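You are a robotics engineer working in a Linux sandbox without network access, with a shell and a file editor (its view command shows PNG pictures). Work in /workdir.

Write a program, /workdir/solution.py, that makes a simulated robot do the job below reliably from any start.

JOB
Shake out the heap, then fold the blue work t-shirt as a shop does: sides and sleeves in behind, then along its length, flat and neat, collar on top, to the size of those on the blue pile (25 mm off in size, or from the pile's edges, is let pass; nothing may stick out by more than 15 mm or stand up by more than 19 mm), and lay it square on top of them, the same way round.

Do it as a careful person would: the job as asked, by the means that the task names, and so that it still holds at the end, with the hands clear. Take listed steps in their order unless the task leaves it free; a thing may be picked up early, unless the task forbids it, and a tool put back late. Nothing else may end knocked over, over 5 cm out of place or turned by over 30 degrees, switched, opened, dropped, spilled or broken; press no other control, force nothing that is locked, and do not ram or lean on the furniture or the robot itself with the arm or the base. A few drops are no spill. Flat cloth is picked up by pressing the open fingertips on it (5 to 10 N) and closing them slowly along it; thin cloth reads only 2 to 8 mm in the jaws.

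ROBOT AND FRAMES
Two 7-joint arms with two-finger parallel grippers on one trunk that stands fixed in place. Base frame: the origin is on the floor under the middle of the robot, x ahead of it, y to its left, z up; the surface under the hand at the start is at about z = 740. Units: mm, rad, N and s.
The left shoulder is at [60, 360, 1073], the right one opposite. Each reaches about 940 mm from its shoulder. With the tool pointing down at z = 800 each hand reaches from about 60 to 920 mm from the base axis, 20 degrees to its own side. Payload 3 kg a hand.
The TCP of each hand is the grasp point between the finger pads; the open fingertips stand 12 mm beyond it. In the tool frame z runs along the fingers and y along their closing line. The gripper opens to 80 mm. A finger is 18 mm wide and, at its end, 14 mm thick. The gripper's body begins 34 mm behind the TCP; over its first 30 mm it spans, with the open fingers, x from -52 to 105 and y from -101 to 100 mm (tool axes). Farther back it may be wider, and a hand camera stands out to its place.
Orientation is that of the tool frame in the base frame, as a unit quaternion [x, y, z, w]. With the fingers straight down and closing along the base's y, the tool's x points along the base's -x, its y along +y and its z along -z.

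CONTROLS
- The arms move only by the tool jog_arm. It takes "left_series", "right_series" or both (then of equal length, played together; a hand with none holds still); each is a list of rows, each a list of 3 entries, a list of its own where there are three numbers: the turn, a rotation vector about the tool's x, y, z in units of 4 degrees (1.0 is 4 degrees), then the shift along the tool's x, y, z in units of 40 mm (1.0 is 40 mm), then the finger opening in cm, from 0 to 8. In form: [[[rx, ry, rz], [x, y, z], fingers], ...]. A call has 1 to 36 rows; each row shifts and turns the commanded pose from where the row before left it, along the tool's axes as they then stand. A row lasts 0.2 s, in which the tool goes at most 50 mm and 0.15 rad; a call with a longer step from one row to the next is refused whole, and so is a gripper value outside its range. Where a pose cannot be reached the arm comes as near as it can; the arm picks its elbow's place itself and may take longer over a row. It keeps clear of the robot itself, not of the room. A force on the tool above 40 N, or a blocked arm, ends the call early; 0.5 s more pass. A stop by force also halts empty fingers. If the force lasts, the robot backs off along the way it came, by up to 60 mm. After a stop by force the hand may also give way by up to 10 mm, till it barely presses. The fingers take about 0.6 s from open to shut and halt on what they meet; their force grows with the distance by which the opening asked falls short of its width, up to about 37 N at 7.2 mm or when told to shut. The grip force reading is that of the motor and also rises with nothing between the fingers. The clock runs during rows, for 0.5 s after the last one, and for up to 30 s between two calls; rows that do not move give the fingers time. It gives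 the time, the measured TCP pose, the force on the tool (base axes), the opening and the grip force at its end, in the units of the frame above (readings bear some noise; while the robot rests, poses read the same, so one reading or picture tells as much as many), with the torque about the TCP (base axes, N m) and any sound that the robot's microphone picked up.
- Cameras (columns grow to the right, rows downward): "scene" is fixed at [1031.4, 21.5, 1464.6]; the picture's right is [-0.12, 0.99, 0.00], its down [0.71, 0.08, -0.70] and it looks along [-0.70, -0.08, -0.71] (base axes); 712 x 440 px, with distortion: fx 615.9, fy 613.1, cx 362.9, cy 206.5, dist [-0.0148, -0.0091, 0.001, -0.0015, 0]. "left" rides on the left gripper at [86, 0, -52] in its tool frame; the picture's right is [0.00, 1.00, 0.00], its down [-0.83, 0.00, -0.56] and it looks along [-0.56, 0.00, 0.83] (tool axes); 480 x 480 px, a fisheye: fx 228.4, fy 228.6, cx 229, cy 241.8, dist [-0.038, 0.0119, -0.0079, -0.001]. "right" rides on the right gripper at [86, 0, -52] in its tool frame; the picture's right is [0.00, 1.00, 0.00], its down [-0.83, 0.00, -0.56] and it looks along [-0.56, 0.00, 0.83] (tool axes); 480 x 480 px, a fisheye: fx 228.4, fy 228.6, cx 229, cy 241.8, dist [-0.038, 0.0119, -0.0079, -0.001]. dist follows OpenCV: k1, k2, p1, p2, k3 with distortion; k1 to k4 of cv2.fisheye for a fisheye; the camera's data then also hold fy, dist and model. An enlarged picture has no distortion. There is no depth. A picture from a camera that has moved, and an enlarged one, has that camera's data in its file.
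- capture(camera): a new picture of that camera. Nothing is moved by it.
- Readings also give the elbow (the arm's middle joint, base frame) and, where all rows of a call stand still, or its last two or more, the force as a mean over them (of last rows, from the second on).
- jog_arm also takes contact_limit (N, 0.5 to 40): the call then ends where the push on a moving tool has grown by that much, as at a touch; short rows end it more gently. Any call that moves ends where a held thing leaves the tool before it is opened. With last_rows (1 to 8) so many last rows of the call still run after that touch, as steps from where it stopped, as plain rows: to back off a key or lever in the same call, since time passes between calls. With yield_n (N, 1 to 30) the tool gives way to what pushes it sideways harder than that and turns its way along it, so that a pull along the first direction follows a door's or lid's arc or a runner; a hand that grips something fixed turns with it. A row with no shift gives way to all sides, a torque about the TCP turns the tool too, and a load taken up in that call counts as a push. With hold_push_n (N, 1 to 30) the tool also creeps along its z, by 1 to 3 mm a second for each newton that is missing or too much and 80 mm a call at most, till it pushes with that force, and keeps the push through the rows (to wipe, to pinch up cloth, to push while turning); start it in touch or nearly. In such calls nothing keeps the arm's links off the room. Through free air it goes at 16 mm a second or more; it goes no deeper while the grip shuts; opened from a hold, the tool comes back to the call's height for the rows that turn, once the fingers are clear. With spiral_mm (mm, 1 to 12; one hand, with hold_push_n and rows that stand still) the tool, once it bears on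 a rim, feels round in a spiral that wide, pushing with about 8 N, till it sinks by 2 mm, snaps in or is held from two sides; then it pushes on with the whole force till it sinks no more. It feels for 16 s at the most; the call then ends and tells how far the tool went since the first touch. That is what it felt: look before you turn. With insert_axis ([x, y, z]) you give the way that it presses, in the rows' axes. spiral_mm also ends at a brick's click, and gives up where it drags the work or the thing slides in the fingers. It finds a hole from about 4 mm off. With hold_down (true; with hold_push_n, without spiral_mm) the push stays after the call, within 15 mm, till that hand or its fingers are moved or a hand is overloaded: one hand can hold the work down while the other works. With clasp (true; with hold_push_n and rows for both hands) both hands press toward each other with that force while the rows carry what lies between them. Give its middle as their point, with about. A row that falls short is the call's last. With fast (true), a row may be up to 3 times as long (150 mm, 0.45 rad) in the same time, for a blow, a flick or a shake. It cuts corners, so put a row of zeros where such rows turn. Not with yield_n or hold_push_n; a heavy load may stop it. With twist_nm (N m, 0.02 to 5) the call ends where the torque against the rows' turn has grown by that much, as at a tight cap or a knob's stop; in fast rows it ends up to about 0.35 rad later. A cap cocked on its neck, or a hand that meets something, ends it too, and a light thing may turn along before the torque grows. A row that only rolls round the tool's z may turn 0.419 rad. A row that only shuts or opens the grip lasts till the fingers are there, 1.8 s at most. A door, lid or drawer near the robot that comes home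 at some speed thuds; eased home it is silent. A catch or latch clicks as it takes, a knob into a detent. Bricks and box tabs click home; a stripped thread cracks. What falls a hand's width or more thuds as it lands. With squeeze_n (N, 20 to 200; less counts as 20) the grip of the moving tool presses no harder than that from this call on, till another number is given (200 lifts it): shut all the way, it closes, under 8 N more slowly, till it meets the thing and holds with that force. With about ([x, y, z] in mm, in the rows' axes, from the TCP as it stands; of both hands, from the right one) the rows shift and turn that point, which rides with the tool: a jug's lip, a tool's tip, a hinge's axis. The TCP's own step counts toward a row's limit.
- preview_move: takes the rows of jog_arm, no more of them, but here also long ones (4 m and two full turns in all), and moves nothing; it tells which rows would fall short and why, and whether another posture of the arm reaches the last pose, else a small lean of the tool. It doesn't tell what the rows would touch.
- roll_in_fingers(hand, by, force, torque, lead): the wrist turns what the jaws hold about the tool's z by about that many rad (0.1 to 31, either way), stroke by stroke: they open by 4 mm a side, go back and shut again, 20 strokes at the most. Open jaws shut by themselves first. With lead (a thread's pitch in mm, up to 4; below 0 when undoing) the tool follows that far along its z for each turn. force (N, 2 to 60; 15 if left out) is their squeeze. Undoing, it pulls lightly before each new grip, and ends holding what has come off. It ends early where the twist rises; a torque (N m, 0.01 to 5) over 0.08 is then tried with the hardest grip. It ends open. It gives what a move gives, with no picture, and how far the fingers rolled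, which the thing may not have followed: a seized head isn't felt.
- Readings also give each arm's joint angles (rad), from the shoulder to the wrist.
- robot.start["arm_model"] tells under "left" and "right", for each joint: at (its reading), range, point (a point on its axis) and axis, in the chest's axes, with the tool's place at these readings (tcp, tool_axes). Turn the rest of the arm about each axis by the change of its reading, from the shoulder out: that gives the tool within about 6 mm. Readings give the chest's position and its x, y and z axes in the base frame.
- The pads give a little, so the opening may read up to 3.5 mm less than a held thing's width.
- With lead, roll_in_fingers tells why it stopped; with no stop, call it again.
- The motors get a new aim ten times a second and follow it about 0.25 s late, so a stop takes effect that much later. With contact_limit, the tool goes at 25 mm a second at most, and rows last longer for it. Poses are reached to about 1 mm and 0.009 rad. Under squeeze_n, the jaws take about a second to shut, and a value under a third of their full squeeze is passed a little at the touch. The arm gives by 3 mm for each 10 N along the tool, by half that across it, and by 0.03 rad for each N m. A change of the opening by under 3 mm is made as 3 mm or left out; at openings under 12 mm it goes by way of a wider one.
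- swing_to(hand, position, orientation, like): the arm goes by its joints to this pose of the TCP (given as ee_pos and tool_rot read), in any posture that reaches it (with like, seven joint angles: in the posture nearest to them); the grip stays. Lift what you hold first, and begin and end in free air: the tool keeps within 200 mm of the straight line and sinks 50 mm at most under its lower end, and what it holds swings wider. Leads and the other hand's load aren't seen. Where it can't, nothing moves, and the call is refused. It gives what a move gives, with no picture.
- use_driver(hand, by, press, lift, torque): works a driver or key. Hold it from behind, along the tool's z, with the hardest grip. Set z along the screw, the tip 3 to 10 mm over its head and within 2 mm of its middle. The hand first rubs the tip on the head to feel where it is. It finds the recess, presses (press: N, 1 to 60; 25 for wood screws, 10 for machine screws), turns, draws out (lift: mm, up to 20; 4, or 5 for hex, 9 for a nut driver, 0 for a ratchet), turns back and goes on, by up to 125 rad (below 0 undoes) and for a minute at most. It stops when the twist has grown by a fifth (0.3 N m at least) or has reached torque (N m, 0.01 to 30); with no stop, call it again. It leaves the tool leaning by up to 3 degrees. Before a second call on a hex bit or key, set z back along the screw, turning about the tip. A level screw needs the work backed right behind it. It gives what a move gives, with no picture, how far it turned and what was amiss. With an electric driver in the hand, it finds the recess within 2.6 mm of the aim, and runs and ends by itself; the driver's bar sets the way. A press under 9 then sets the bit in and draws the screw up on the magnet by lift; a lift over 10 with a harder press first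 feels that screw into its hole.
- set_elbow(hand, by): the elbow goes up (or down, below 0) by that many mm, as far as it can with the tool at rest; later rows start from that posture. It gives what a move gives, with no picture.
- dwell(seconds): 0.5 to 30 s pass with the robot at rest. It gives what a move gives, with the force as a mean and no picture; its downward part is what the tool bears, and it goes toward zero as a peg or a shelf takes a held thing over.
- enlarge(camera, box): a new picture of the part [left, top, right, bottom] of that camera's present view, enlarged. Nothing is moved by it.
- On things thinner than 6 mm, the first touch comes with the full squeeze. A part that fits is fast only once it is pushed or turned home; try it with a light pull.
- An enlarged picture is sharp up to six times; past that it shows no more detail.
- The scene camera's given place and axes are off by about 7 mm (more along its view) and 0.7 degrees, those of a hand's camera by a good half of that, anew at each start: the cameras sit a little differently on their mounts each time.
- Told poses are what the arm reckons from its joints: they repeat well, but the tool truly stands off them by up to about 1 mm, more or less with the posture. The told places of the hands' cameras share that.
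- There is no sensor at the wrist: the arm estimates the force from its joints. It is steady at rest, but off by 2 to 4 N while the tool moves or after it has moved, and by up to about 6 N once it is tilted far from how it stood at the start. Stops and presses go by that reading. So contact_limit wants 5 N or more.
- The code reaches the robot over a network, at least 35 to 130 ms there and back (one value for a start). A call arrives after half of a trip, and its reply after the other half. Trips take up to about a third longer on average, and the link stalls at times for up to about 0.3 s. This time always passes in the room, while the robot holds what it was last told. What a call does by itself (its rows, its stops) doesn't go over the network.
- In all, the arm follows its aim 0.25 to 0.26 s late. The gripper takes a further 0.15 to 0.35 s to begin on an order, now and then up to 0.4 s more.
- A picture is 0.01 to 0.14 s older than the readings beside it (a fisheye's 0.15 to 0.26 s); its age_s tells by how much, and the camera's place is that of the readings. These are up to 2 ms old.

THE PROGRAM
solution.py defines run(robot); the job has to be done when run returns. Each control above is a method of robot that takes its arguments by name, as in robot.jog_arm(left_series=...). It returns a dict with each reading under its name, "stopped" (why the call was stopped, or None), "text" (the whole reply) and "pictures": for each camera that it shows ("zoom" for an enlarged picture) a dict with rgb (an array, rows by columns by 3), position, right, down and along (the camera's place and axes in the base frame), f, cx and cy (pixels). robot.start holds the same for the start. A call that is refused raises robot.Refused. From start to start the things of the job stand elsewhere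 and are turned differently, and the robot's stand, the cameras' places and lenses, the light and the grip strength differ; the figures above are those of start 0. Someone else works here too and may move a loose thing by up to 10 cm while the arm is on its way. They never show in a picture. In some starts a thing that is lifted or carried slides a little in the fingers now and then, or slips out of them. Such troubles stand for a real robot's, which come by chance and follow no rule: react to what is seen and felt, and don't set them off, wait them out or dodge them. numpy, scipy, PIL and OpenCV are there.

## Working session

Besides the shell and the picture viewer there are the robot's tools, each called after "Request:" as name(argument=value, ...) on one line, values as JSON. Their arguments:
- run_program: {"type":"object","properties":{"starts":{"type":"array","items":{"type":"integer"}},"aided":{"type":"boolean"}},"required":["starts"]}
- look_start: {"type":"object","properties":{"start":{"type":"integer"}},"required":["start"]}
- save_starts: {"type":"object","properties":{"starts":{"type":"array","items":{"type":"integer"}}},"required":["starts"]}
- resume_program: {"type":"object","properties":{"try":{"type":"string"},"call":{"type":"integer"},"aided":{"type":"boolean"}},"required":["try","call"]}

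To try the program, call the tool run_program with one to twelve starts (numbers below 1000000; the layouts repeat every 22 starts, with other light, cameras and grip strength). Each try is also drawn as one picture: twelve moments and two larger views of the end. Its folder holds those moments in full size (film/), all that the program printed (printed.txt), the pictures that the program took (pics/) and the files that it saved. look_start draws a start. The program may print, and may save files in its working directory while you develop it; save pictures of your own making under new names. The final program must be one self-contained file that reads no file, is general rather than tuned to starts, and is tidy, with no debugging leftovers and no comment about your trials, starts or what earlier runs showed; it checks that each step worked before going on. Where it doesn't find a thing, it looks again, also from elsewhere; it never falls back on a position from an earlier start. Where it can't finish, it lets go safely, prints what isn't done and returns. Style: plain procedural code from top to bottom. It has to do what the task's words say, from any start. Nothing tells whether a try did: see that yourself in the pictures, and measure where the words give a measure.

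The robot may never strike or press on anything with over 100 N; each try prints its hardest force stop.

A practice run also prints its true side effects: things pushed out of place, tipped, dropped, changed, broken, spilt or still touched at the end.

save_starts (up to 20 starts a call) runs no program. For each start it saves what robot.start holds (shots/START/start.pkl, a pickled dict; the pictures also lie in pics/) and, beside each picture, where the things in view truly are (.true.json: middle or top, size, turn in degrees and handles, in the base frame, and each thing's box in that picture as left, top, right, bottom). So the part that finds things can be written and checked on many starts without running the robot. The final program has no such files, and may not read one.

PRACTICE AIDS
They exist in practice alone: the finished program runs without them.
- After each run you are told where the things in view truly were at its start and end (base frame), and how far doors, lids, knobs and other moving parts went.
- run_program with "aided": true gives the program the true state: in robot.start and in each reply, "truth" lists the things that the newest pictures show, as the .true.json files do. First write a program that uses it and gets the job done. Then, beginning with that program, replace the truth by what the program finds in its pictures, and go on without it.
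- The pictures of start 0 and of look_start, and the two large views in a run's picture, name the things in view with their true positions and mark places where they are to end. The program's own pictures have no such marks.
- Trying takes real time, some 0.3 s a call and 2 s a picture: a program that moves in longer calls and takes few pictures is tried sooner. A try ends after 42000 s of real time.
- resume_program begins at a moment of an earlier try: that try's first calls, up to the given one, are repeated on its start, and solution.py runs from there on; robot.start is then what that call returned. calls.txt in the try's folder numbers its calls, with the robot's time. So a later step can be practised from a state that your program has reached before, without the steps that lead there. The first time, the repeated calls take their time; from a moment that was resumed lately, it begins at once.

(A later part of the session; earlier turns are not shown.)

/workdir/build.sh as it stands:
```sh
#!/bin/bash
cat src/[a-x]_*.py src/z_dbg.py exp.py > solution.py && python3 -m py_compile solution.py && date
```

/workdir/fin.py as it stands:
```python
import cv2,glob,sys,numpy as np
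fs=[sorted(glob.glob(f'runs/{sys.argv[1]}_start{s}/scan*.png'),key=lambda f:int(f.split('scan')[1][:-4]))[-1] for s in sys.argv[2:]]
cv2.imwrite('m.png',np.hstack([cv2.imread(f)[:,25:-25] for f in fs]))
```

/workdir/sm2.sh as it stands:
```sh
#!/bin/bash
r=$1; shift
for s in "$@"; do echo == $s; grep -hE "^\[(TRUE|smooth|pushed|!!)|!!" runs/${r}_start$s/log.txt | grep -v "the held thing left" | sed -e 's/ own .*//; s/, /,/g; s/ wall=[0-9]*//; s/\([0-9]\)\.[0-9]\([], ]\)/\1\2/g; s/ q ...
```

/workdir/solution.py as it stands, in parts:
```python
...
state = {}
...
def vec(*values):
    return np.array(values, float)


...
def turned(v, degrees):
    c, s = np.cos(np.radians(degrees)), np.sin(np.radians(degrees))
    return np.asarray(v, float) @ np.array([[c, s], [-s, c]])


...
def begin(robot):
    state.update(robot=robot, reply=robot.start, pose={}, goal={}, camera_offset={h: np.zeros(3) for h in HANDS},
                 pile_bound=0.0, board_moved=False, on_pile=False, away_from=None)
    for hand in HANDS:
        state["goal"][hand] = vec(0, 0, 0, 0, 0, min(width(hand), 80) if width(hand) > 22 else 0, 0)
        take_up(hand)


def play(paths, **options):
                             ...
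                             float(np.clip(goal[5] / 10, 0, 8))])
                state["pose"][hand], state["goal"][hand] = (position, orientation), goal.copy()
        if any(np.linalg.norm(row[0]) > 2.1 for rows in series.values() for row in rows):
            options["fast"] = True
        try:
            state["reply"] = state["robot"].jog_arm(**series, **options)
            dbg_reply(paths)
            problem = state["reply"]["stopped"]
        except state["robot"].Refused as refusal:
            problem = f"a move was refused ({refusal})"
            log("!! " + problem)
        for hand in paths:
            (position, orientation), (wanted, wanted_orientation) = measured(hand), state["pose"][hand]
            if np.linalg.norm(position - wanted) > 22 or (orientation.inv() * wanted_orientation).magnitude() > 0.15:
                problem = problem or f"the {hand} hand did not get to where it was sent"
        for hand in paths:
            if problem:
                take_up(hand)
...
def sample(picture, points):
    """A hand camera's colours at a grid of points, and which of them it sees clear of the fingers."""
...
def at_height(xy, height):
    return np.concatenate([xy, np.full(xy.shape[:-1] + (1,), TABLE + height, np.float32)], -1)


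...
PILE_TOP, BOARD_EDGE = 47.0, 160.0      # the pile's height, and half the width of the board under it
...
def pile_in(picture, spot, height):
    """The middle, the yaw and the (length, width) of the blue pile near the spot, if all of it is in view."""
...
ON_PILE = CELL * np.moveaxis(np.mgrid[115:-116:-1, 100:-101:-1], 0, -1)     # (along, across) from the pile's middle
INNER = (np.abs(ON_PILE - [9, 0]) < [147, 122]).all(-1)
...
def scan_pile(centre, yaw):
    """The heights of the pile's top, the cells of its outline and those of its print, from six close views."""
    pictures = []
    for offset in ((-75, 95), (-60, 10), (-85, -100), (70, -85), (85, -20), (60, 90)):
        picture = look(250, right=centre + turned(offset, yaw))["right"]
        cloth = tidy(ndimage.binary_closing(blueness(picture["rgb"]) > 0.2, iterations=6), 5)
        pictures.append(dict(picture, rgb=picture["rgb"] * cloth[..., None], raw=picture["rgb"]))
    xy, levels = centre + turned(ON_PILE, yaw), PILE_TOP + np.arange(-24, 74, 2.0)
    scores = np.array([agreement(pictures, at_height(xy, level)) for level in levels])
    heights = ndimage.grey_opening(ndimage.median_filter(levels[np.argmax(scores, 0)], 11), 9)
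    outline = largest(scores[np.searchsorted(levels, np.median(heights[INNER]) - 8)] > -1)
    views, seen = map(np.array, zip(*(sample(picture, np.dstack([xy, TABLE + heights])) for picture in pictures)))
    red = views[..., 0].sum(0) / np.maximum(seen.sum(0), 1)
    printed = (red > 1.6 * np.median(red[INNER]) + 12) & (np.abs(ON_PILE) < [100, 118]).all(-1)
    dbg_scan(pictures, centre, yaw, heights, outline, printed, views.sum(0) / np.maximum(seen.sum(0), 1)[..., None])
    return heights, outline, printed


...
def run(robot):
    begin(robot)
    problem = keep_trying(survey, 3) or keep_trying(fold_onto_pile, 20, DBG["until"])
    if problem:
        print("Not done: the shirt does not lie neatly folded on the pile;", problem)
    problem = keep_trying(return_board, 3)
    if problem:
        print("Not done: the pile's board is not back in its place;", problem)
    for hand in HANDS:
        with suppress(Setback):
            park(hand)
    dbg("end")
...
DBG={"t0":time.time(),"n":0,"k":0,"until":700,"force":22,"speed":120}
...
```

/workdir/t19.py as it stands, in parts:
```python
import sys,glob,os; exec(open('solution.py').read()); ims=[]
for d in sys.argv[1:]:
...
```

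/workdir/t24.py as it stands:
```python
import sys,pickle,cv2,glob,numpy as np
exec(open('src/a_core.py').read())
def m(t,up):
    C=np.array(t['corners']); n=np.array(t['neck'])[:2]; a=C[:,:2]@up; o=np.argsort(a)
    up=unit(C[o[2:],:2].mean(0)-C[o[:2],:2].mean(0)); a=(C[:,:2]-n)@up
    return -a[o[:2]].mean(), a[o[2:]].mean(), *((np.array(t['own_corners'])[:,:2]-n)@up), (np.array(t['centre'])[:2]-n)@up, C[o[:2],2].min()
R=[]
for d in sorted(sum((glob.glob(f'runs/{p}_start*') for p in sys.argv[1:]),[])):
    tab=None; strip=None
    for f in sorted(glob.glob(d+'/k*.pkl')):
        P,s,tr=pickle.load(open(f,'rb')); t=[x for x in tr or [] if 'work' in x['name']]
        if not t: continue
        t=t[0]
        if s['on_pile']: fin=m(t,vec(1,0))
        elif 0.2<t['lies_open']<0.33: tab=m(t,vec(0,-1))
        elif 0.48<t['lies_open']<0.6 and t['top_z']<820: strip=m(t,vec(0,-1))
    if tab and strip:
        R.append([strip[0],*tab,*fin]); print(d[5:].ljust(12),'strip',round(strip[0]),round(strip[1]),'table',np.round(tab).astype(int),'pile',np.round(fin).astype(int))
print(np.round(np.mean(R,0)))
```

```bash
cd /workdir && ./sm2.sh 041 32 36 37 39 41 42 26 28 | cut -c1-235; python3 t14.py 041; python3 t24.py 041
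```

```text
== 32
[pushed] t=232 off=[2,3] yaw=19.5
[smooth] t=285 top=42 median=22 shorts=[-17,-13] shift=[14,15] box=[-166,-152,164,136] [TRUE] top=72 centre=[-3,-8] corners=[[-161,128],[-137,-144],[148,-130],[141,130]] neck=[118,-1]
[smooth] t=330 top=30 median=18 shorts=[-21,-12] shift=[16,11] box=[-168,-150,182,138] [TRUE] top=39 centre=[-2,-8] corners=[[-161,128],[-130,-151],[173,-115],[140,131]] neck=[158,-11]
[smooth] t=376 top=28 median=18 shorts=[-22,-12] shift=[16,11] box=[-168,-148,184,136] [TRUE] top=35 centre=[-1,-8] corners=[[-162,128],[-135,-150],[175,-113],[141,132]] neck=[159,-11]
[pushed] t=399 off=[9,-14] yaw=-0.7
== 36
   jog t=41 rows=0 | l [612,-39,753] err=[1,0,-8] 0.1deg F=[0,0,1] w=42 !! stopped in row 5 (left hand): the force on the tool passed its limit at 40 N (the readings are from after the stop); the commanded pose is now the measured one
[pushed] t=231 off=[0,1] yaw=1.2
[smooth] t=285 top=38 median=22 shorts=[1,-6] shift=[2,4] box=[-168,-146,160,144] [TRUE] top=60 centre=[-10,-3] corners=[[-159,144],[-162,-143],[146,-141],[151,134]] neck=[109,-8]
[smooth] t=328 top=26 median=18 shorts=[-2,-4] shift=[3,3] box=[-168,-148,176,144] [TRUE] top=37 centre=[-10,-3] corners=[[-160,144],[-163,-143],[144,-141],[151,134]] neck=[164,-11]
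[smooth] t=372 top=24 median=18 shorts=[-6,-5] shift=[6,4] box=[-168,-148,178,142] [TRUE] top=30 centre=[-9,-3] corners=[[-159,144],[-164,-142],[143,-142],[151,134]] neck=[164,-11]
[pushed] t=397 off=[1,-13] yaw=1.1
== 37
[pushed] t=220 off=[4,3] yaw=8.0
[smooth] t=277 top=54 median=26 shorts=[-0,-14] shift=[8,23] box=[-174,-128,170,172] [TRUE] top=54 centre=[-30,32] corners=[[-171,-37],[149,-132],[154,121],[-163,221]] neck=[162,14]
[smooth] t=325 top=40 median=22 shorts=[-2,-20] shift=[13,26] box=[-174,-136,178,172] [TRUE] top=41 centre=[-29,33] corners=[[-172,-32],[146,-136],[165,116],[-163,221]] neck=[162,14]
   jog t=348 rows=155 | r [384,-375,812] err=[-45,70,-49] 3.7deg F=[-5,-4,16] w=26 !! stopped in row 10 (right hand): the force on the tool passed its limit at 43 N (the readings are from after the stop); the commanded pose is now the 
[smooth] t=363 top=40 median=22 shorts=[-1,-22] shift=[14,27] box=[-174,-136,178,176] [TRUE] top=42 centre=[-29,33] corners=[[-173,-30],[145,-138],[164,114],[-163,220]] neck=[161,13]
[smooth] t=411 top=38 median=20 shorts=[-2,-23] shift=[15,28] box=[-174,-136,180,174] [TRUE] top=40 centre=[-29,33] corners=[[-173,-31],[145,-138],[166,113],[-163,221]] neck=[161,13]
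[smooth] t=455 top=38 median=20 shorts=[-2,-24] shift=[16,28] box=[-174,-138,182,174] [TRUE] top=40 centre=[-29,33] corners=[[-173,-31],[145,-139],[167,114],[-162,221]] neck=[162,13]
[!! setback the shirt does not lie square on the pile setback] t=455.4
[!! clearing] t=472 top=44.0
[pushed] t=519 off=[2,-11] yaw=-0.8
[!! setback the shirt is not in view setback] t=547.7
[!! setback the shirt is not in view setback] t=598.0
[!! setback no shoulder came to lie flat setback] t=672.5
[!! setback no shoulder came to lie flat setback] t=738.6
Setback: the shirt does not lie square on the pile
Setback: the shirt is not in view
Setback: the shirt is not in view
Setback: no shoulder came to lie flat
Setback: no shoulder came to lie flat
== 39
[pushed] t=210 off=[1,3] yaw=0.5
[smooth] t=268 top=40 median=26 shorts=[-5,-12] shift=[9,14] box=[-166,-140,166,142] [TRUE] top=50 centre=[-10,-2] corners=[[-158,141],[-159,-135],[148,-135],[147,117]] neck=[161,-1]
[smooth] t=310 top=30 median=22 shorts=[-5,-12] shift=[9,14] box=[-168,-144,170,144] [TRUE] top=35 centre=[-10,-3] corners=[[-156,139],[-160,-134],[145,-141],[162,114]] neck=[165,-4]
[smooth] t=352 top=30 median=20 shorts=[-7,-12] shift=[9,12] box=[-168,-146,174,142] [TRUE] top=31 centre=[-10,-3] corners=[[-156,138],[-161,-134],[147,-142],[164,121]] neck=[165,-4]
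[pushed] t=376 off=[2,-9] yaw=-6.4
== 41
[pushed] t=218 off=[1,2] yaw=0.4
[smooth] t=300 top=36 median=26 shorts=[-16,-17] shift=[17,16] box=[-166,-136,190,142] [TRUE] top=42 centre=[3,-2] corners=[[-148,139],[-147,-141],[153,-122],[163,121]] neck=[175,10]
[smooth] t=340 top=30 median=20 shorts=[-18,-16] shift=[17,18] box=[-168,-138,186,144] [TRUE] top=32 centre=[3,-2] corners=[[-153,140],[-146,-140],[161,-124],[160,130]] neck=[175,7]
[smooth] t=383 top=28 median=20 shorts=[-21,-17] shift=[18,17] box=[-168,-138,184,144] [TRUE] top=32 centre=[3,-1] corners=[[-153,141],[-147,-140],[166,-122],[164,133]] neck=[175,7]
[pushed] t=408 off=[1,-9] yaw=-7.2
== 42
[pushed] t=228 off=[-0,2] yaw=2.7
[smooth] t=289 top=34 median=18 shorts=[8,7] shift=[-8,16] box=[-186,-134,166,168] [TRUE] top=43 centre=[-24,11] corners=[[-171,168],[-180,-118],[120,-131],[139,143]] neck=[150,-12]
[smooth] t=328 top=28 median=18 shorts=[8,6] shift=[-7,14] box=[-186,-134,166,168] [TRUE] top=34 centre=[-24,11] corners=[[-171,168],[-179,-119],[121,-133],[143,137]] neck=[149,-13]
[smooth] t=368 top=26 median=16 shorts=[8,5] shift=[-6,11] box=[-186,-136,168,168] [TRUE] top=33 centre=[-24,11] corners=[[-171,168],[-178,-119],[121,-134],[145,139]] neck=[150,-12]
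[!! setback the shirt does not lie square on the pile setback] t=368.6
[!! clearing] t=386 top=32.0
[pushed] t=435 off=[3,-10] yaw=9.5
[!! setback the shirt is not in view setback] t=462.3
[!! setback the shirt did not come to lie open setback] t=594.1
[!! setback the shirt did not come to lie open setback] t=689.8
[!! setback no shoulder came to lie flat setback] t=750.3
Setback: the shirt does not lie square on the pile
Setback: the shirt is not in view
Setback: the shirt did not come to lie open
Setback: the shirt did not come to lie open
Setback: no shoulder came to lie flat
== 26
[pushed] t=230 off=[20,6] yaw=13.1
[smooth] t=286 top=40 median=26 shorts=[-14,-10] shift=[12,10] box=[-168,-140,166,138] [TRUE] top=55 centre=[-9,-4] corners=[[-157,130],[-172,-133],[134,-141],[154,121]] neck=[109,-3]
[smooth] t=328 top=34 median=22 shorts=[-7,-14] shift=[11,11] box=[-170,-142,170,140] [TRUE] top=37 centre=[-10,-4] corners=[[-157,130],[-173,-131],[132,-142],[162,120]] neck=[131,-7]
[smooth] t=371 top=30 median=20 shorts=[-9,-15] shift=[12,11] box=[-170,-142,178,140] [TRUE] top=33 centre=[-9,-4] corners=[[-157,130],[-173,-131],[132,-143],[165,119]] neck=[166,-4]
[pushed] t=394 off=[5,-13] yaw=-6.0
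== 28
[pushed] t=232 off=[2,1] yaw=14.3
[smooth] t=292 top=32 median=20 shorts=[-2,-0] shift=[1,10] box=[-176,-140,176,144] [TRUE] top=43 centre=[-15,0] corners=[[-167,141],[-160,-139],[141,-136],[147,124]] neck=[161,-4]
[smooth] t=335 top=28 median=18 shorts=[-3,0] shift=[1,9] box=[-174,-142,176,144] [TRUE] top=33 centre=[-15,0] corners=[[-166,142],[-160,-140],[140,-138],[147,132]] neck=[161,-3]
[smooth] t=376 top=26 median=18 shorts=[-4,0] shift=[1,8] box=[-174,-142,174,146] [TRUE] top=32 centre=[-15,0] corners=[[-166,142],[-160,-140],[140,-138],[147,132]] neck=[161,-3]
[pushed] t=404 off=[7,-9] yaw=-0.2
041_start26  aim 95 tip-neck -19 hemw ['4.0', '4.7'] L 325.4 hem [72 61] spot [44. 40.] w ['7.9', '8.3'] ['7.2', '7.9'] top [55, 33]
041_start28  aim 95 tip-neck -23 hemw ['4.2', '3.2'] L 364.1 hem [48 64] spot [35. 37.] w ['8.2', '9.0'] ['7.7', '8.2'] top [43, 32]
041_start32  aim 97 tip-neck -20 hemw ['4.1', '3.3'] L 320.0 hem [50 42] spot [42. 46.] w ['8.9', '10.4'] ['7.8', '9.6'] top [72, 35]
041_start36  aim 95 tip-neck -21 hemw ['4.4', '4.9'] L 359.9 hem [39 45] spot [46. 38.] w ['8.3', '11.7'] ['6.8', '10.1'] top [60, 30]
041_start37  aim 93 tip-neck -18 hemw ['3.5', '4.8'] L 340.1 hem [58 86] spot [36. 42.] w ['8.3', '7.0'] ['7.0', '6.4'] top [54, 40]
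041_start39  aim 95 tip-neck -20 hemw ['3.5', '3.7'] L 364.6 hem [53 70] spot [41. 41.] w ['9.3', '7.0'] ['8.2', '6.4'] top [50, 31]
041_start41  aim 95 tip-neck -17 hemw ['4.2', '3.4'] L 316.9 hem [41 82] spot [42. 50.] w ['10.3', '9.9'] ['8.7', '9.1'] top [42, 32]
041_start42  aim 101 tip-neck -32 hemw ['4.4', '3.2'] L 372.0 hem [45 45] spot [37. 29.] w ['8.6', '8.0'] ['8.2', '6.8'] top [43, 33]
041_start26  strip 657 -2 table [ 324  -11  -69  -65 -126 -125 -186  719] pile [ 331  -17  -25  -38 -144 -134 -176  800]
041_start28  strip 660 -6 table [ 338  -11  -48  -64 -120 -118 -185  729] pile [ 324  -17  -36  -38 -128 -131 -175  792]
041_start32  strip 658 -7 table [ 305   -9  -51  -41 -127 -121 -182  724] pile [ 307    0  -10  -14 -116 -129 -159  806]
041_start36  strip 659 -4 table [ 339   -7  -38  -48 -135 -116 -186  752] pile [ 326  -17  -16  -25 -151 -132 -173  793]
041_start37  strip 658 -7 table [ 265  163 -225   87  193  112    1  758] pile [ 339    2  -50 -376 -131 -153 -188  742]
041_start39  strip 660 -15 table [ 334  -15  -52  -71 -112 -125 -187  750] pile [ 323   -9  -33  -49 -112 -155 -175  793]
041_start41  strip 658 -11 table [ 316  -20  -41  -83 -113 -119 -179  715] pile [ 325  -10  -21  -67 -102 -149 -172  797]
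041_start42  strip 656 -2 table [ 106  293  154   87 -102  182  129  742] pile [ 326  -17  -24  -20 -167 -125 -175  794]
[ 658.  291.   48.  -46.  -25.  -80.  -54. -122.  736.  325.  -11.  -27.
  -78. -131. -139. -174.  790.]
```

```bash
cd /workdir && cp -r src old/src041 && cp old/src040/*.py src/ && cat > final.py <<'E'
import glob,re
s=''.join(open(f).read() for f in sorted(glob.glob('src/[a-x]_*.py')))
s='\n'.join(l for l in s.split('\n') if not re.match(r'\s*(dbg\w*|log)\(',l))
for a,b in [('''    except state["robot"].Refused as refusal:
        return''','''    except state["robot"].Refused:
        return'''),(', raw=picture["rgb"]',''),('20, DBG["until"]','25, 2400')]:
    assert s.count(a)==1,a; s=s.replace(a,b)
assert not re.search(r'dbg|DBG|truth|pickle|open\(',s)
open('solution.py','w').write(s)
E
python3 final.py && python3 -m py_compile solution.py && (python3 -m pyflakes solution.py 2>&1 | head); wc -l solution.py; grep -n "neck + \|max() - 32\|(10, 6, 4)\|rounds % 2" solution.py; grep -rIl "UTC" runs/04[01]_start28 2>/dev/null | head -3
```

```text
python3.13: No module named pyflakes
1118 solution.py
796:    end, back = vec(x, neck + 55), vec(0, 1)
815:        spots[hand] = crease + side * out + (along[np.abs(across - side) < 6].max() - 32) * up
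891:    for roll in (10, 6, 4):     # the less roll, the sooner the finger over the hem bears on it
1013:        pat(centre, yaw, heights - base, print_line(printed, 0) + 160, (-98, -22, 54, 98) if rounds % 2 else (-76, 0, 76))
```

Request:
run_program(starts=[46,47,48,49,52,56,59,64,66,67])

```text
start 46: the program ran to its end; ended at 404 s after 197 calls; force stops 0; side effects: none; picture: runs/042_start46/film.png
truly, at the start (base frame, mm): blue work t-shirt middle [613.0, 98.0, 784.0], its own corners (two of the hem, then the upper outer ends) [[568.0, 182.0, 744.0], [635.0, 96.0, 742.0], [463.0, 120.0, 752.0], [641.0, 185.0, 741.0]], the middle of its top edge [629.0, -17.0, 744.0], 12% lying open
truly, at the end (base frame, mm): blue work t-shirt middle [579.0, -767.0, 798.0], its own corners (two of the hem, then the upper outer ends) [[728.0, -720.0, 794.0], [731.0, -847.0, 800.0], [612.0, -716.0, 796.0], [607.0, -831.0, 801.0]], the middle of its top edge [739.0, -761.0, 790.0], 26% lying open; folded blue t-shirt middle [591.0, -757.0, 777.0], turned -91.0 degrees; folded blue t-shirt middle [607.0, -754.0, 757.0], turned -93.0 degrees; shirt board middle [597.0, -753.0, 744.0], turned -92.0 degrees

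start 47: the program ran to its end; ended at 402 s after 198 calls; force stops 0; side effects: none; picture: runs/042_start47/film.png
truly, at the start (base frame, mm): blue work t-shirt middle [585.0, 31.0, 784.0], its own corners (two of the hem, then the upper outer ends) [[567.0, 124.0, 744.0], [605.0, 22.0, 742.0], [449.0, 98.0, 752.0], [638.0, 105.0, 741.0]], the middle of its top edge [564.0, -83.0, 744.0], 12% lying open
truly, at the end (base frame, mm): blue work t-shirt middle [507.0, -740.0, 798.0], its own corners (two of the hem, then the upper outer ends) [[670.0, -705.0, 794.0], [656.0, -819.0, 797.0], [556.0, -698.0, 795.0], [526.0, -787.0, 808.0]], the middle of its top edge [672.0, -762.0, 789.0], 27% lying open; folded blue t-shirt middle [507.0, -739.0, 777.0], turned -96.0 degrees; folded blue t-shirt middle [523.0, -741.0, 757.0], turned -98.0 degrees; shirt board middle [513.0, -735.0, 744.0], turned -97.0 degrees

start 48: the program ran to its end; ended at 1098 s after 489 calls; force stops 0; side effects: none; picture: runs/042_start48/film.png
truly, at the start (base frame, mm): blue work t-shirt middle [607.0, -131.0, 784.0], its own corners (two of the hem, then the upper outer ends) [[598.0, -36.0, 744.0], [627.0, -142.0, 742.0], [478.0, -53.0, 752.0], [667.0, -62.0, 741.0]], the middle of its top edge [577.0, -243.0, 744.0], 12% lying open
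truly, at the end (base frame, mm): blue work t-shirt middle [538.0, -884.0, 798.0], its own corners (two of the hem, then the upper outer ends) [[693.0, -838.0, 801.0], [642.0, -990.0, 797.0], [590.0, -857.0, 793.0], [544.0, -936.0, 803.0]], the middle of its top edge [707.0, -879.0, 790.0], 27% lying open; folded blue t-shirt middle [550.0, -873.0, 777.0], turned -95.0 degrees; folded blue t-shirt middle [566.0, -876.0, 757.0], turned -98.0 degrees; shirt board middle [557.0, -869.0, 744.0], turned -97.0 degrees
Setback: stopped in row 21 (right hand): the held thing left the tool; the commanded pose is now the measured one
Setback: the shirt was not taken by an end
Setback: no shoulder came to lie flat
Setback: no shoulder came to lie flat
Setback: no shoulder came to lie flat
Setback: the shirt was not taken by an end
Setback: no shoulder came to lie flat
Setback: the shirt is not in view
Setback: the shirt is not in view
Setback: the shirt is not in view
Setback: the shirt was not taken by an end
Setback: the shirt is not in view
Setback: no shoulder came to lie flat

start 49: the program ran to its end; ended at 398 s after 198 calls; force stops 0; side effects: none; picture: runs/042_start49/film.png
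truly, at the start (base frame, mm): blue work t-shirt middle [496.0, 8.0, 784.0], its own corners (two of the hem, then the upper outer ends) [[475.0, 101.0, 744.0], [517.0, 0.0, 742.0], [358.0, 71.0, 752.0], [547.0, 84.0, 741.0]], the middle of its top edge [479.0, -106.0, 744.0], 12% lying open
truly, at the end (base frame, mm): blue work t-shirt middle [457.0, -681.0, 798.0], its own corners (two of the hem, then the upper outer ends) [[612.0, -642.0, 793.0], [587.0, -771.0, 797.0], [502.0, -648.0, 793.0], [465.0, -736.0, 802.0]], the middle of its top edge [625.0, -676.0, 796.0], 27% lying open; folded blue t-shirt middle [461.0, -675.0, 777.0], turned -93.0 degrees; folded blue t-shirt middle [477.0, -675.0, 757.0], turned -95.0 degrees; shirt board middle [467.0, -671.0, 744.0], turned -94.0 degrees

start 52: the program ran to its end; ended at 380 s after 198 calls; force stops 0; side effects: none; picture: runs/042_start52/film.png
truly, at the start (base frame, mm): blue work t-shirt middle [673.0, 89.0, 784.0], its own corners (two of the hem, then the upper outer ends) [[627.0, 173.0, 744.0], [695.0, 87.0, 742.0], [523.0, 111.0, 752.0], [701.0, 176.0, 741.0]], the middle of its top edge [689.0, -25.0, 744.0], 12% lying open
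truly, at the end (base frame, mm): blue work t-shirt middle [616.0, -634.0, 798.0], its own corners (two of the hem, then the upper outer ends) [[788.0, -614.0, 793.0], [729.0, -733.0, 798.0], [596.0, -613.0, 792.0], [636.0, -673.0, 797.0]], the middle of its top edge [782.0, -666.0, 795.0], 28% lying open; folded blue t-shirt middle [630.0, -630.0, 777.0], turned -97.0 degrees; folded blue t-shirt middle [646.0, -631.0, 757.0], turned -100.0 degrees; shirt board middle [637.0, -627.0, 744.0], turned -99.0 degrees

start 56: the program ran to its end; ended at 394 s after 197 calls; force stops 0; side effects: none; picture: runs/042_start56/film.png
truly, at the start (base frame, mm): blue work t-shirt middle [588.0, -65.0, 784.0], its own corners (two of the hem, then the upper outer ends) [[561.0, 26.0, 745.0], [609.0, -72.0, 742.0], [446.0, -11.0, 752.0], [634.0, 14.0, 741.0]], the middle of its top edge [577.0, -180.0, 744.0], 12% lying open
truly, at the end (base frame, mm): blue work t-shirt middle [570.0, -784.0, 797.0], its own corners (two of the hem, then the upper outer ends) [[731.0, -727.0, 794.0], [734.0, -839.0, 793.0], [598.0, -736.0, 792.0], [584.0, -828.0, 798.0]], the middle of its top edge [737.0, -783.0, 791.0], 28% lying open; folded blue t-shirt middle [576.0, -778.0, 777.0], turned -90.0 degrees; folded blue t-shirt middle [592.0, -775.0, 757.0], turned -93.0 degrees; shirt board middle [582.0, -774.0, 744.0], turned -91.0 degrees

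start 59: the program ran to its end; ended at 396 s after 198 calls; force stops 0; side effects: none; picture: runs/042_start59/film.png
truly, at the start (base frame, mm): blue work t-shirt middle [579.0, -17.0, 784.0], its own corners (two of the hem, then the upper outer ends) [[566.0, 77.0, 744.0], [599.0, -27.0, 742.0], [447.0, 57.0, 752.0], [636.0, 54.0, 741.0]], the middle of its top edge [552.0, -130.0, 744.0], 12% lying open
truly, at the end (base frame, mm): blue work t-shirt middle [515.0, -856.0, 797.0], its own corners (two of the hem, then the upper outer ends) [[674.0, -809.0, 794.0], [660.0, -939.0, 797.0], [547.0, -808.0, 796.0], [556.0, -907.0, 803.0]], the middle of its top edge [681.0, -861.0, 796.0], 28% lying open; folded blue t-shirt middle [517.0, -854.0, 777.0], turned -92.0 degrees; folded blue t-shirt middle [534.0, -853.0, 757.0], turned -94.0 degrees; shirt board middle [524.0, -851.0, 744.0], turned -93.0 degrees

start 64: the program ran to its end; ended at 394 s after 197 calls; force stops 0; side effects: none; picture: runs/042_start64/film.png
truly, at the start (base frame, mm): blue work t-shirt middle [561.0, 98.0, 784.0], its own corners (two of the hem, then the upper outer ends) [[527.0, 187.0, 744.0], [583.0, 93.0, 742.0], [416.0, 140.0, 752.0], [601.0, 181.0, 741.0]], the middle of its top edge [561.0, -17.0, 744.0], 12% lying open
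truly, at the end (base frame, mm): blue work t-shirt middle [510.0, -700.0, 797.0], its own corners (two of the hem, then the upper outer ends) [[669.0, -637.0, 792.0], [677.0, -720.0, 796.0], [554.0, -649.0, 797.0], [538.0, -751.0, 801.0]], the middle of its top edge [676.0, -674.0, 797.0], 27% lying open; folded blue t-shirt middle [513.0, -693.0, 777.0], turned -84.0 degrees; folded blue t-shirt middle [527.0, -682.0, 757.0], turned -87.0 degrees; shirt board middle [519.0, -688.0, 744.0], turned -86.0 degrees

start 66: the program ran to its end; ended at 439 s after 217 calls; force stops 0; side effects: none; picture: runs/042_start66/film.png
truly, at the start (base frame, mm): blue work t-shirt middle [649.0, -9.0, 784.0], its own corners (two of the hem, then the upper outer ends) [[631.0, 84.0, 744.0], [669.0, -18.0, 742.0], [513.0, 58.0, 752.0], [702.0, 65.0, 741.0]], the middle of its top edge [628.0, -123.0, 744.0], 12% lying open
truly, at the end (base frame, mm): blue work t-shirt middle [615.0, -724.0, 799.0], its own corners (two of the hem, then the upper outer ends) [[775.0, -667.0, 793.0], [733.0, -819.0, 796.0], [668.0, -725.0, 792.0], [637.0, -776.0, 808.0]], the middle of its top edge [780.0, -701.0, 792.0], 26% lying open; folded blue t-shirt middle [620.0, -723.0, 777.0], turned -84.0 degrees; folded blue t-shirt middle [635.0, -712.0, 757.0], turned -87.0 degrees; shirt board middle [626.0, -719.0, 744.0], turned -85.0 degrees

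start 67: the program ran to its end; ended at 393 s after 198 calls; force stops 0; side effects: none; picture: runs/042_start67/film.png
truly, at the start (base frame, mm): blue work t-shirt middle [536.0, 62.0, 784.0], its own corners (two of the hem, then the upper outer ends) [[516.0, 155.0, 744.0], [557.0, 54.0, 742.0], [398.0, 125.0, 752.0], [588.0, 138.0, 741.0]], the middle of its top edge [519.0, -52.0, 744.0], 12% lying open
truly, at the end (base frame, mm): blue work t-shirt middle [466.0, -792.0, 797.0], its own corners (two of the hem, then the upper outer ends) [[625.0, -765.0, 794.0], [607.0, -852.0, 796.0], [526.0, -759.0, 793.0], [459.0, -846.0, 801.0]], the middle of its top edge [636.0, -802.0, 792.0], 27% lying open; folded blue t-shirt middle [469.0, -789.0, 777.0], turned -95.0 degrees; folded blue t-shirt middle [485.0, -792.0, 757.0], turned -98.0 degrees; shirt board middle [476.0, -786.0, 744.0], turned -97.0 degrees
```

```bash
cd /workdir && cp solution.py old/solution042.py && ls runs/042_start46 && ls runs/042_start46/film | tr '\n' ' ' && ls runs/042_start46/pics | tail -24 | tr '\n' ' ' && cat $(ls runs/042_start46/pics/*.json | tail -1) && tail -30 runs/042_start46/calls.txt | cut -c1-160
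```

```text
calls.txt
film
film.png
pics
printed.txt
solution.py
00_0s.png 01_26s.png 02_47s.png 03_70s.png 04_99s.png 05_131s.png 06_169s.png 07_208s.png 08_245s.png 09_294s.png 10_351s.png 11_404s.png 184_right.json 184_right.png 186_right.json 186_right.png 188_right.json 188_right.png 190_right.json 190_right.png 199_right.json 199_right.png 202_right.json 202_right.png 204_right.json 204_right.png 206_right.json 206_right.png 208_right.json 208_right.png 210_right.json 210_right.png 212_right.json 212_right.png 228_right.json 228_right.png {"position": [559.5, -738.8, 1178.3], "right": [-0.0021, 1.0, 0.0002], "down": [0.9277, 0.0019, 0.3734], "along": [0.3734, 0.001, -0.9277], "f": 228.4, "cx": 229.0, "cy": 241.8, "fy": 228.6, "dist": [-0.038, 0.0119, -0.0079, -0.001], "model": "fisheye", "age_s": 0.196}168 370.0 s capture
169 371.2 s jog_arm
170 371.3 s capture
171 372.7 s jog_arm
172 372.7 s capture
173 374.1 s jog_arm
174 374.2 s capture
175 375.5 s jog_arm
176 375.6 s capture
177 377.0 s jog_arm
178 377.0 s capture
179 379.5 s jog_arm
180 379.6 s capture
181 382.8 s swing_to
182 383.6 s jog_arm
183 385.8 s jog_arm
184 386.9 s jog_arm
185 387.9 s jog_arm
186 389.1 s jog_arm
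187 390.2 s jog_arm
188 391.4 s jog_arm
189 392.6 s jog_arm
190 393.8 s jog_arm
191 394.9 s jog_arm
192 396.0 s jog_arm
193 398.2 s jog_arm
194 400.6 s jog_arm
195 400.6 s capture
196 402.2 s jog_arm
197 404.0 s jog_arm
```

View /workdir/runs/042_start48/film.png

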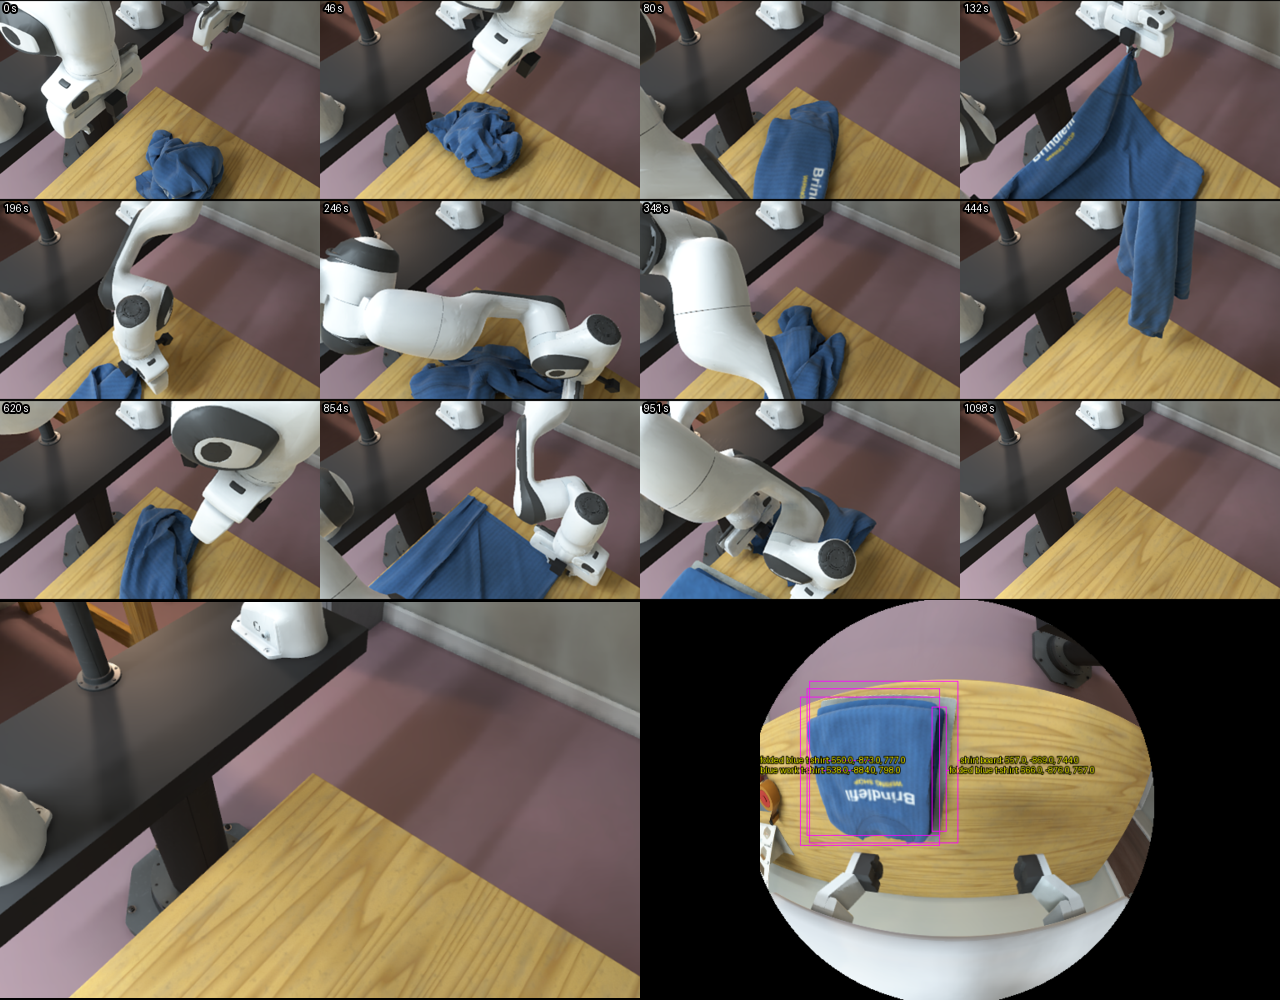

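```bash
cd /workdir && cat > judge.py <<'E'
import sys,glob,json,re
exec(open('solution.py').read())
def load(f):
    p=json.load(open(f)); p['rgb']=cv2.imread(f[:-5]+'.png')[...,::-1].copy(); p['position']=np.array(p['position']); return p
tiles=[]
for a in sys.argv[2:]:
    s,x,y,t=a.split(','); d=f'runs/{sys.argv[1]}_start{s}'
    P=[load(f) for f in sorted(glob.glob(d+'/pics/*_right.json'),key=lambda f:int(f.split('/')[-1].split('_')[0]))]
    c,yaw=vec(float(x),float(y)),float(t)+90
    g=np.moveaxis(np.mgrid[215:-215:-1.0,185:-185:-1.0],0,-1)
    im=np.clip(sample(P[-1],at_height(c+turned(g,yaw),58))[0][...,::-1]*1.3,0,255).astype('u1').copy()
    for m,col in ((0,(255,255,255)),(25,(0,0,255)),(-25,(0,0,255))): cv2.rectangle(im,(45-m,40-m),(325+m,390+m),col,1)
    cv2.putText(im,s,(3,13),0,0.5,(0,0,0),2)
    # the last and the first (bare) run of six low views
    low=[i for i,p in enumerate(P) if p['position'][2]<1085]
    runs=[i for i in low if all(i+k in low for k in range(6)) and all(np.linalg.norm((P[i+k]['position']-P[i+1]['position'])[:2])<190 for k in range(6)) and P[i]['position'][1]>P[i+1]['position'][1]+50>P[i+2]['position'][1]+100 and P[i+3]['position'][0]>P[i+2]['position'][0]+90]
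    out=[]
    for i in (runs[0],runs[-1]):
        Q=iter(P[i:i+6]); look=lambda *a,**k:{"right":next(Q)}
        state['pile_bound']=500
        if i==runs[0]:
            B=P[i-1]; state['pile_bound']=B['position'][1]+215
            cc,yy,size=pile_in(B,B['position'][:2],PILE_TOP)
        out.append(scan_pile(cc,yy))
    (bh,bo,bp),(h,o,pr)=out
    box=lambda o:np.r_[ON_PILE[o].min(0),ON_PILE[o].max(0)]
    state['pile_bound']=0; end=pile_in(P[-1],c,PILE_TOP+20)
    med=np.median(h[INNER])
    print(s,'size',np.round(end[2]),'pile',np.round(size),'turn',round(end[1]-yaw,1),'edges-vs-bare',box(o)-box(bo),'standup',h[INNER].max()-med,'thick',med-np.median(bh[INNER])-6,'print shift',np.round(ON_PILE[pr].mean(0)-ON_PILE[bp].mean(0)))
    hm=cv2.applyColorMap(np.clip((h-med+20)/45*255,0,255).astype('u1'),cv2.COLORMAP_JET); hm[~o]//=4
    tiles.append(np.vstack([im,cv2.resize(hm[8:-8,8:-8],(370,215))]))
while len(tiles)%5: tiles.append(0*tiles[0])
cv2.imwrite('m.png',np.vstack([np.hstack(tiles[i:i+5]) for i in range(0,len(tiles),5)]))
E
python3 judge.py 042 46,591,-757,-91 47,507,-739,-96 48,550,-873,-95 49,461,-675,-93 52,630,-630,-97 56,576,-778,-90 59,517,-854,-92 64,513,-693,-84 66,620,-723,-84 67,469,-789,-95
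```

```text
46 size [340. 281.] pile [346. 275.] turn 4.4 edges-vs-bare [  8. -18.   2.  -2.] standup 12.0 thick 18.0 print shift [-0. 13.]
47 size [344. 278.] pile [346. 276.] turn 0.7 edges-vs-bare [10.  0.  2.  4.] standup 10.0 thick 20.0 print shift [14. 18.]
48 size [337. 279.] pile [347. 276.] turn -0.2 edges-vs-bare [10. -8.  0. -6.] standup 6.0 thick 20.0 print shift [ 0. 17.]
49 size [335. 271.] pile [338. 270.] turn 2.0 edges-vs-bare [10. -4.  4. -2.] standup 10.0 thick 20.0 print shift [ 6. 21.]
52 size [348. 302.] pile [358. 286.] turn -0.9 edges-vs-bare [ 10. -12.  -4.   6.] standup 12.0 thick 18.0 print shift [-4.  2.]
56 size [344. 290.] pile [349. 278.] turn 2.0 edges-vs-bare [ 10. -12.   0.  -2.] standup 10.0 thick 18.0 print shift [ 1. 12.]
59 size [343. 290.] pile [351. 280.] turn 0.3 edges-vs-bare [10. -6. -4. 10.] standup 10.0 thick 18.0 print shift [ 7. 17.]
64 size [341. 278.] pile [345. 274.] turn 1.0 edges-vs-bare [ 10. -10.   6.   0.] standup 8.0 thick 18.0 print shift [ 2. 17.]
66 size [345. 277.] pile [349. 277.] turn -1.4 edges-vs-bare [10.  2.  8.  6.] standup 12.0 thick 20.0 print shift [10. 28.]
67 size [337. 276.] pile [340. 271.] turn -0.8 edges-vs-bare [10. -2.  0.  6.] standup 8.0 thick 20.0 print shift [ 7. 22.]
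```

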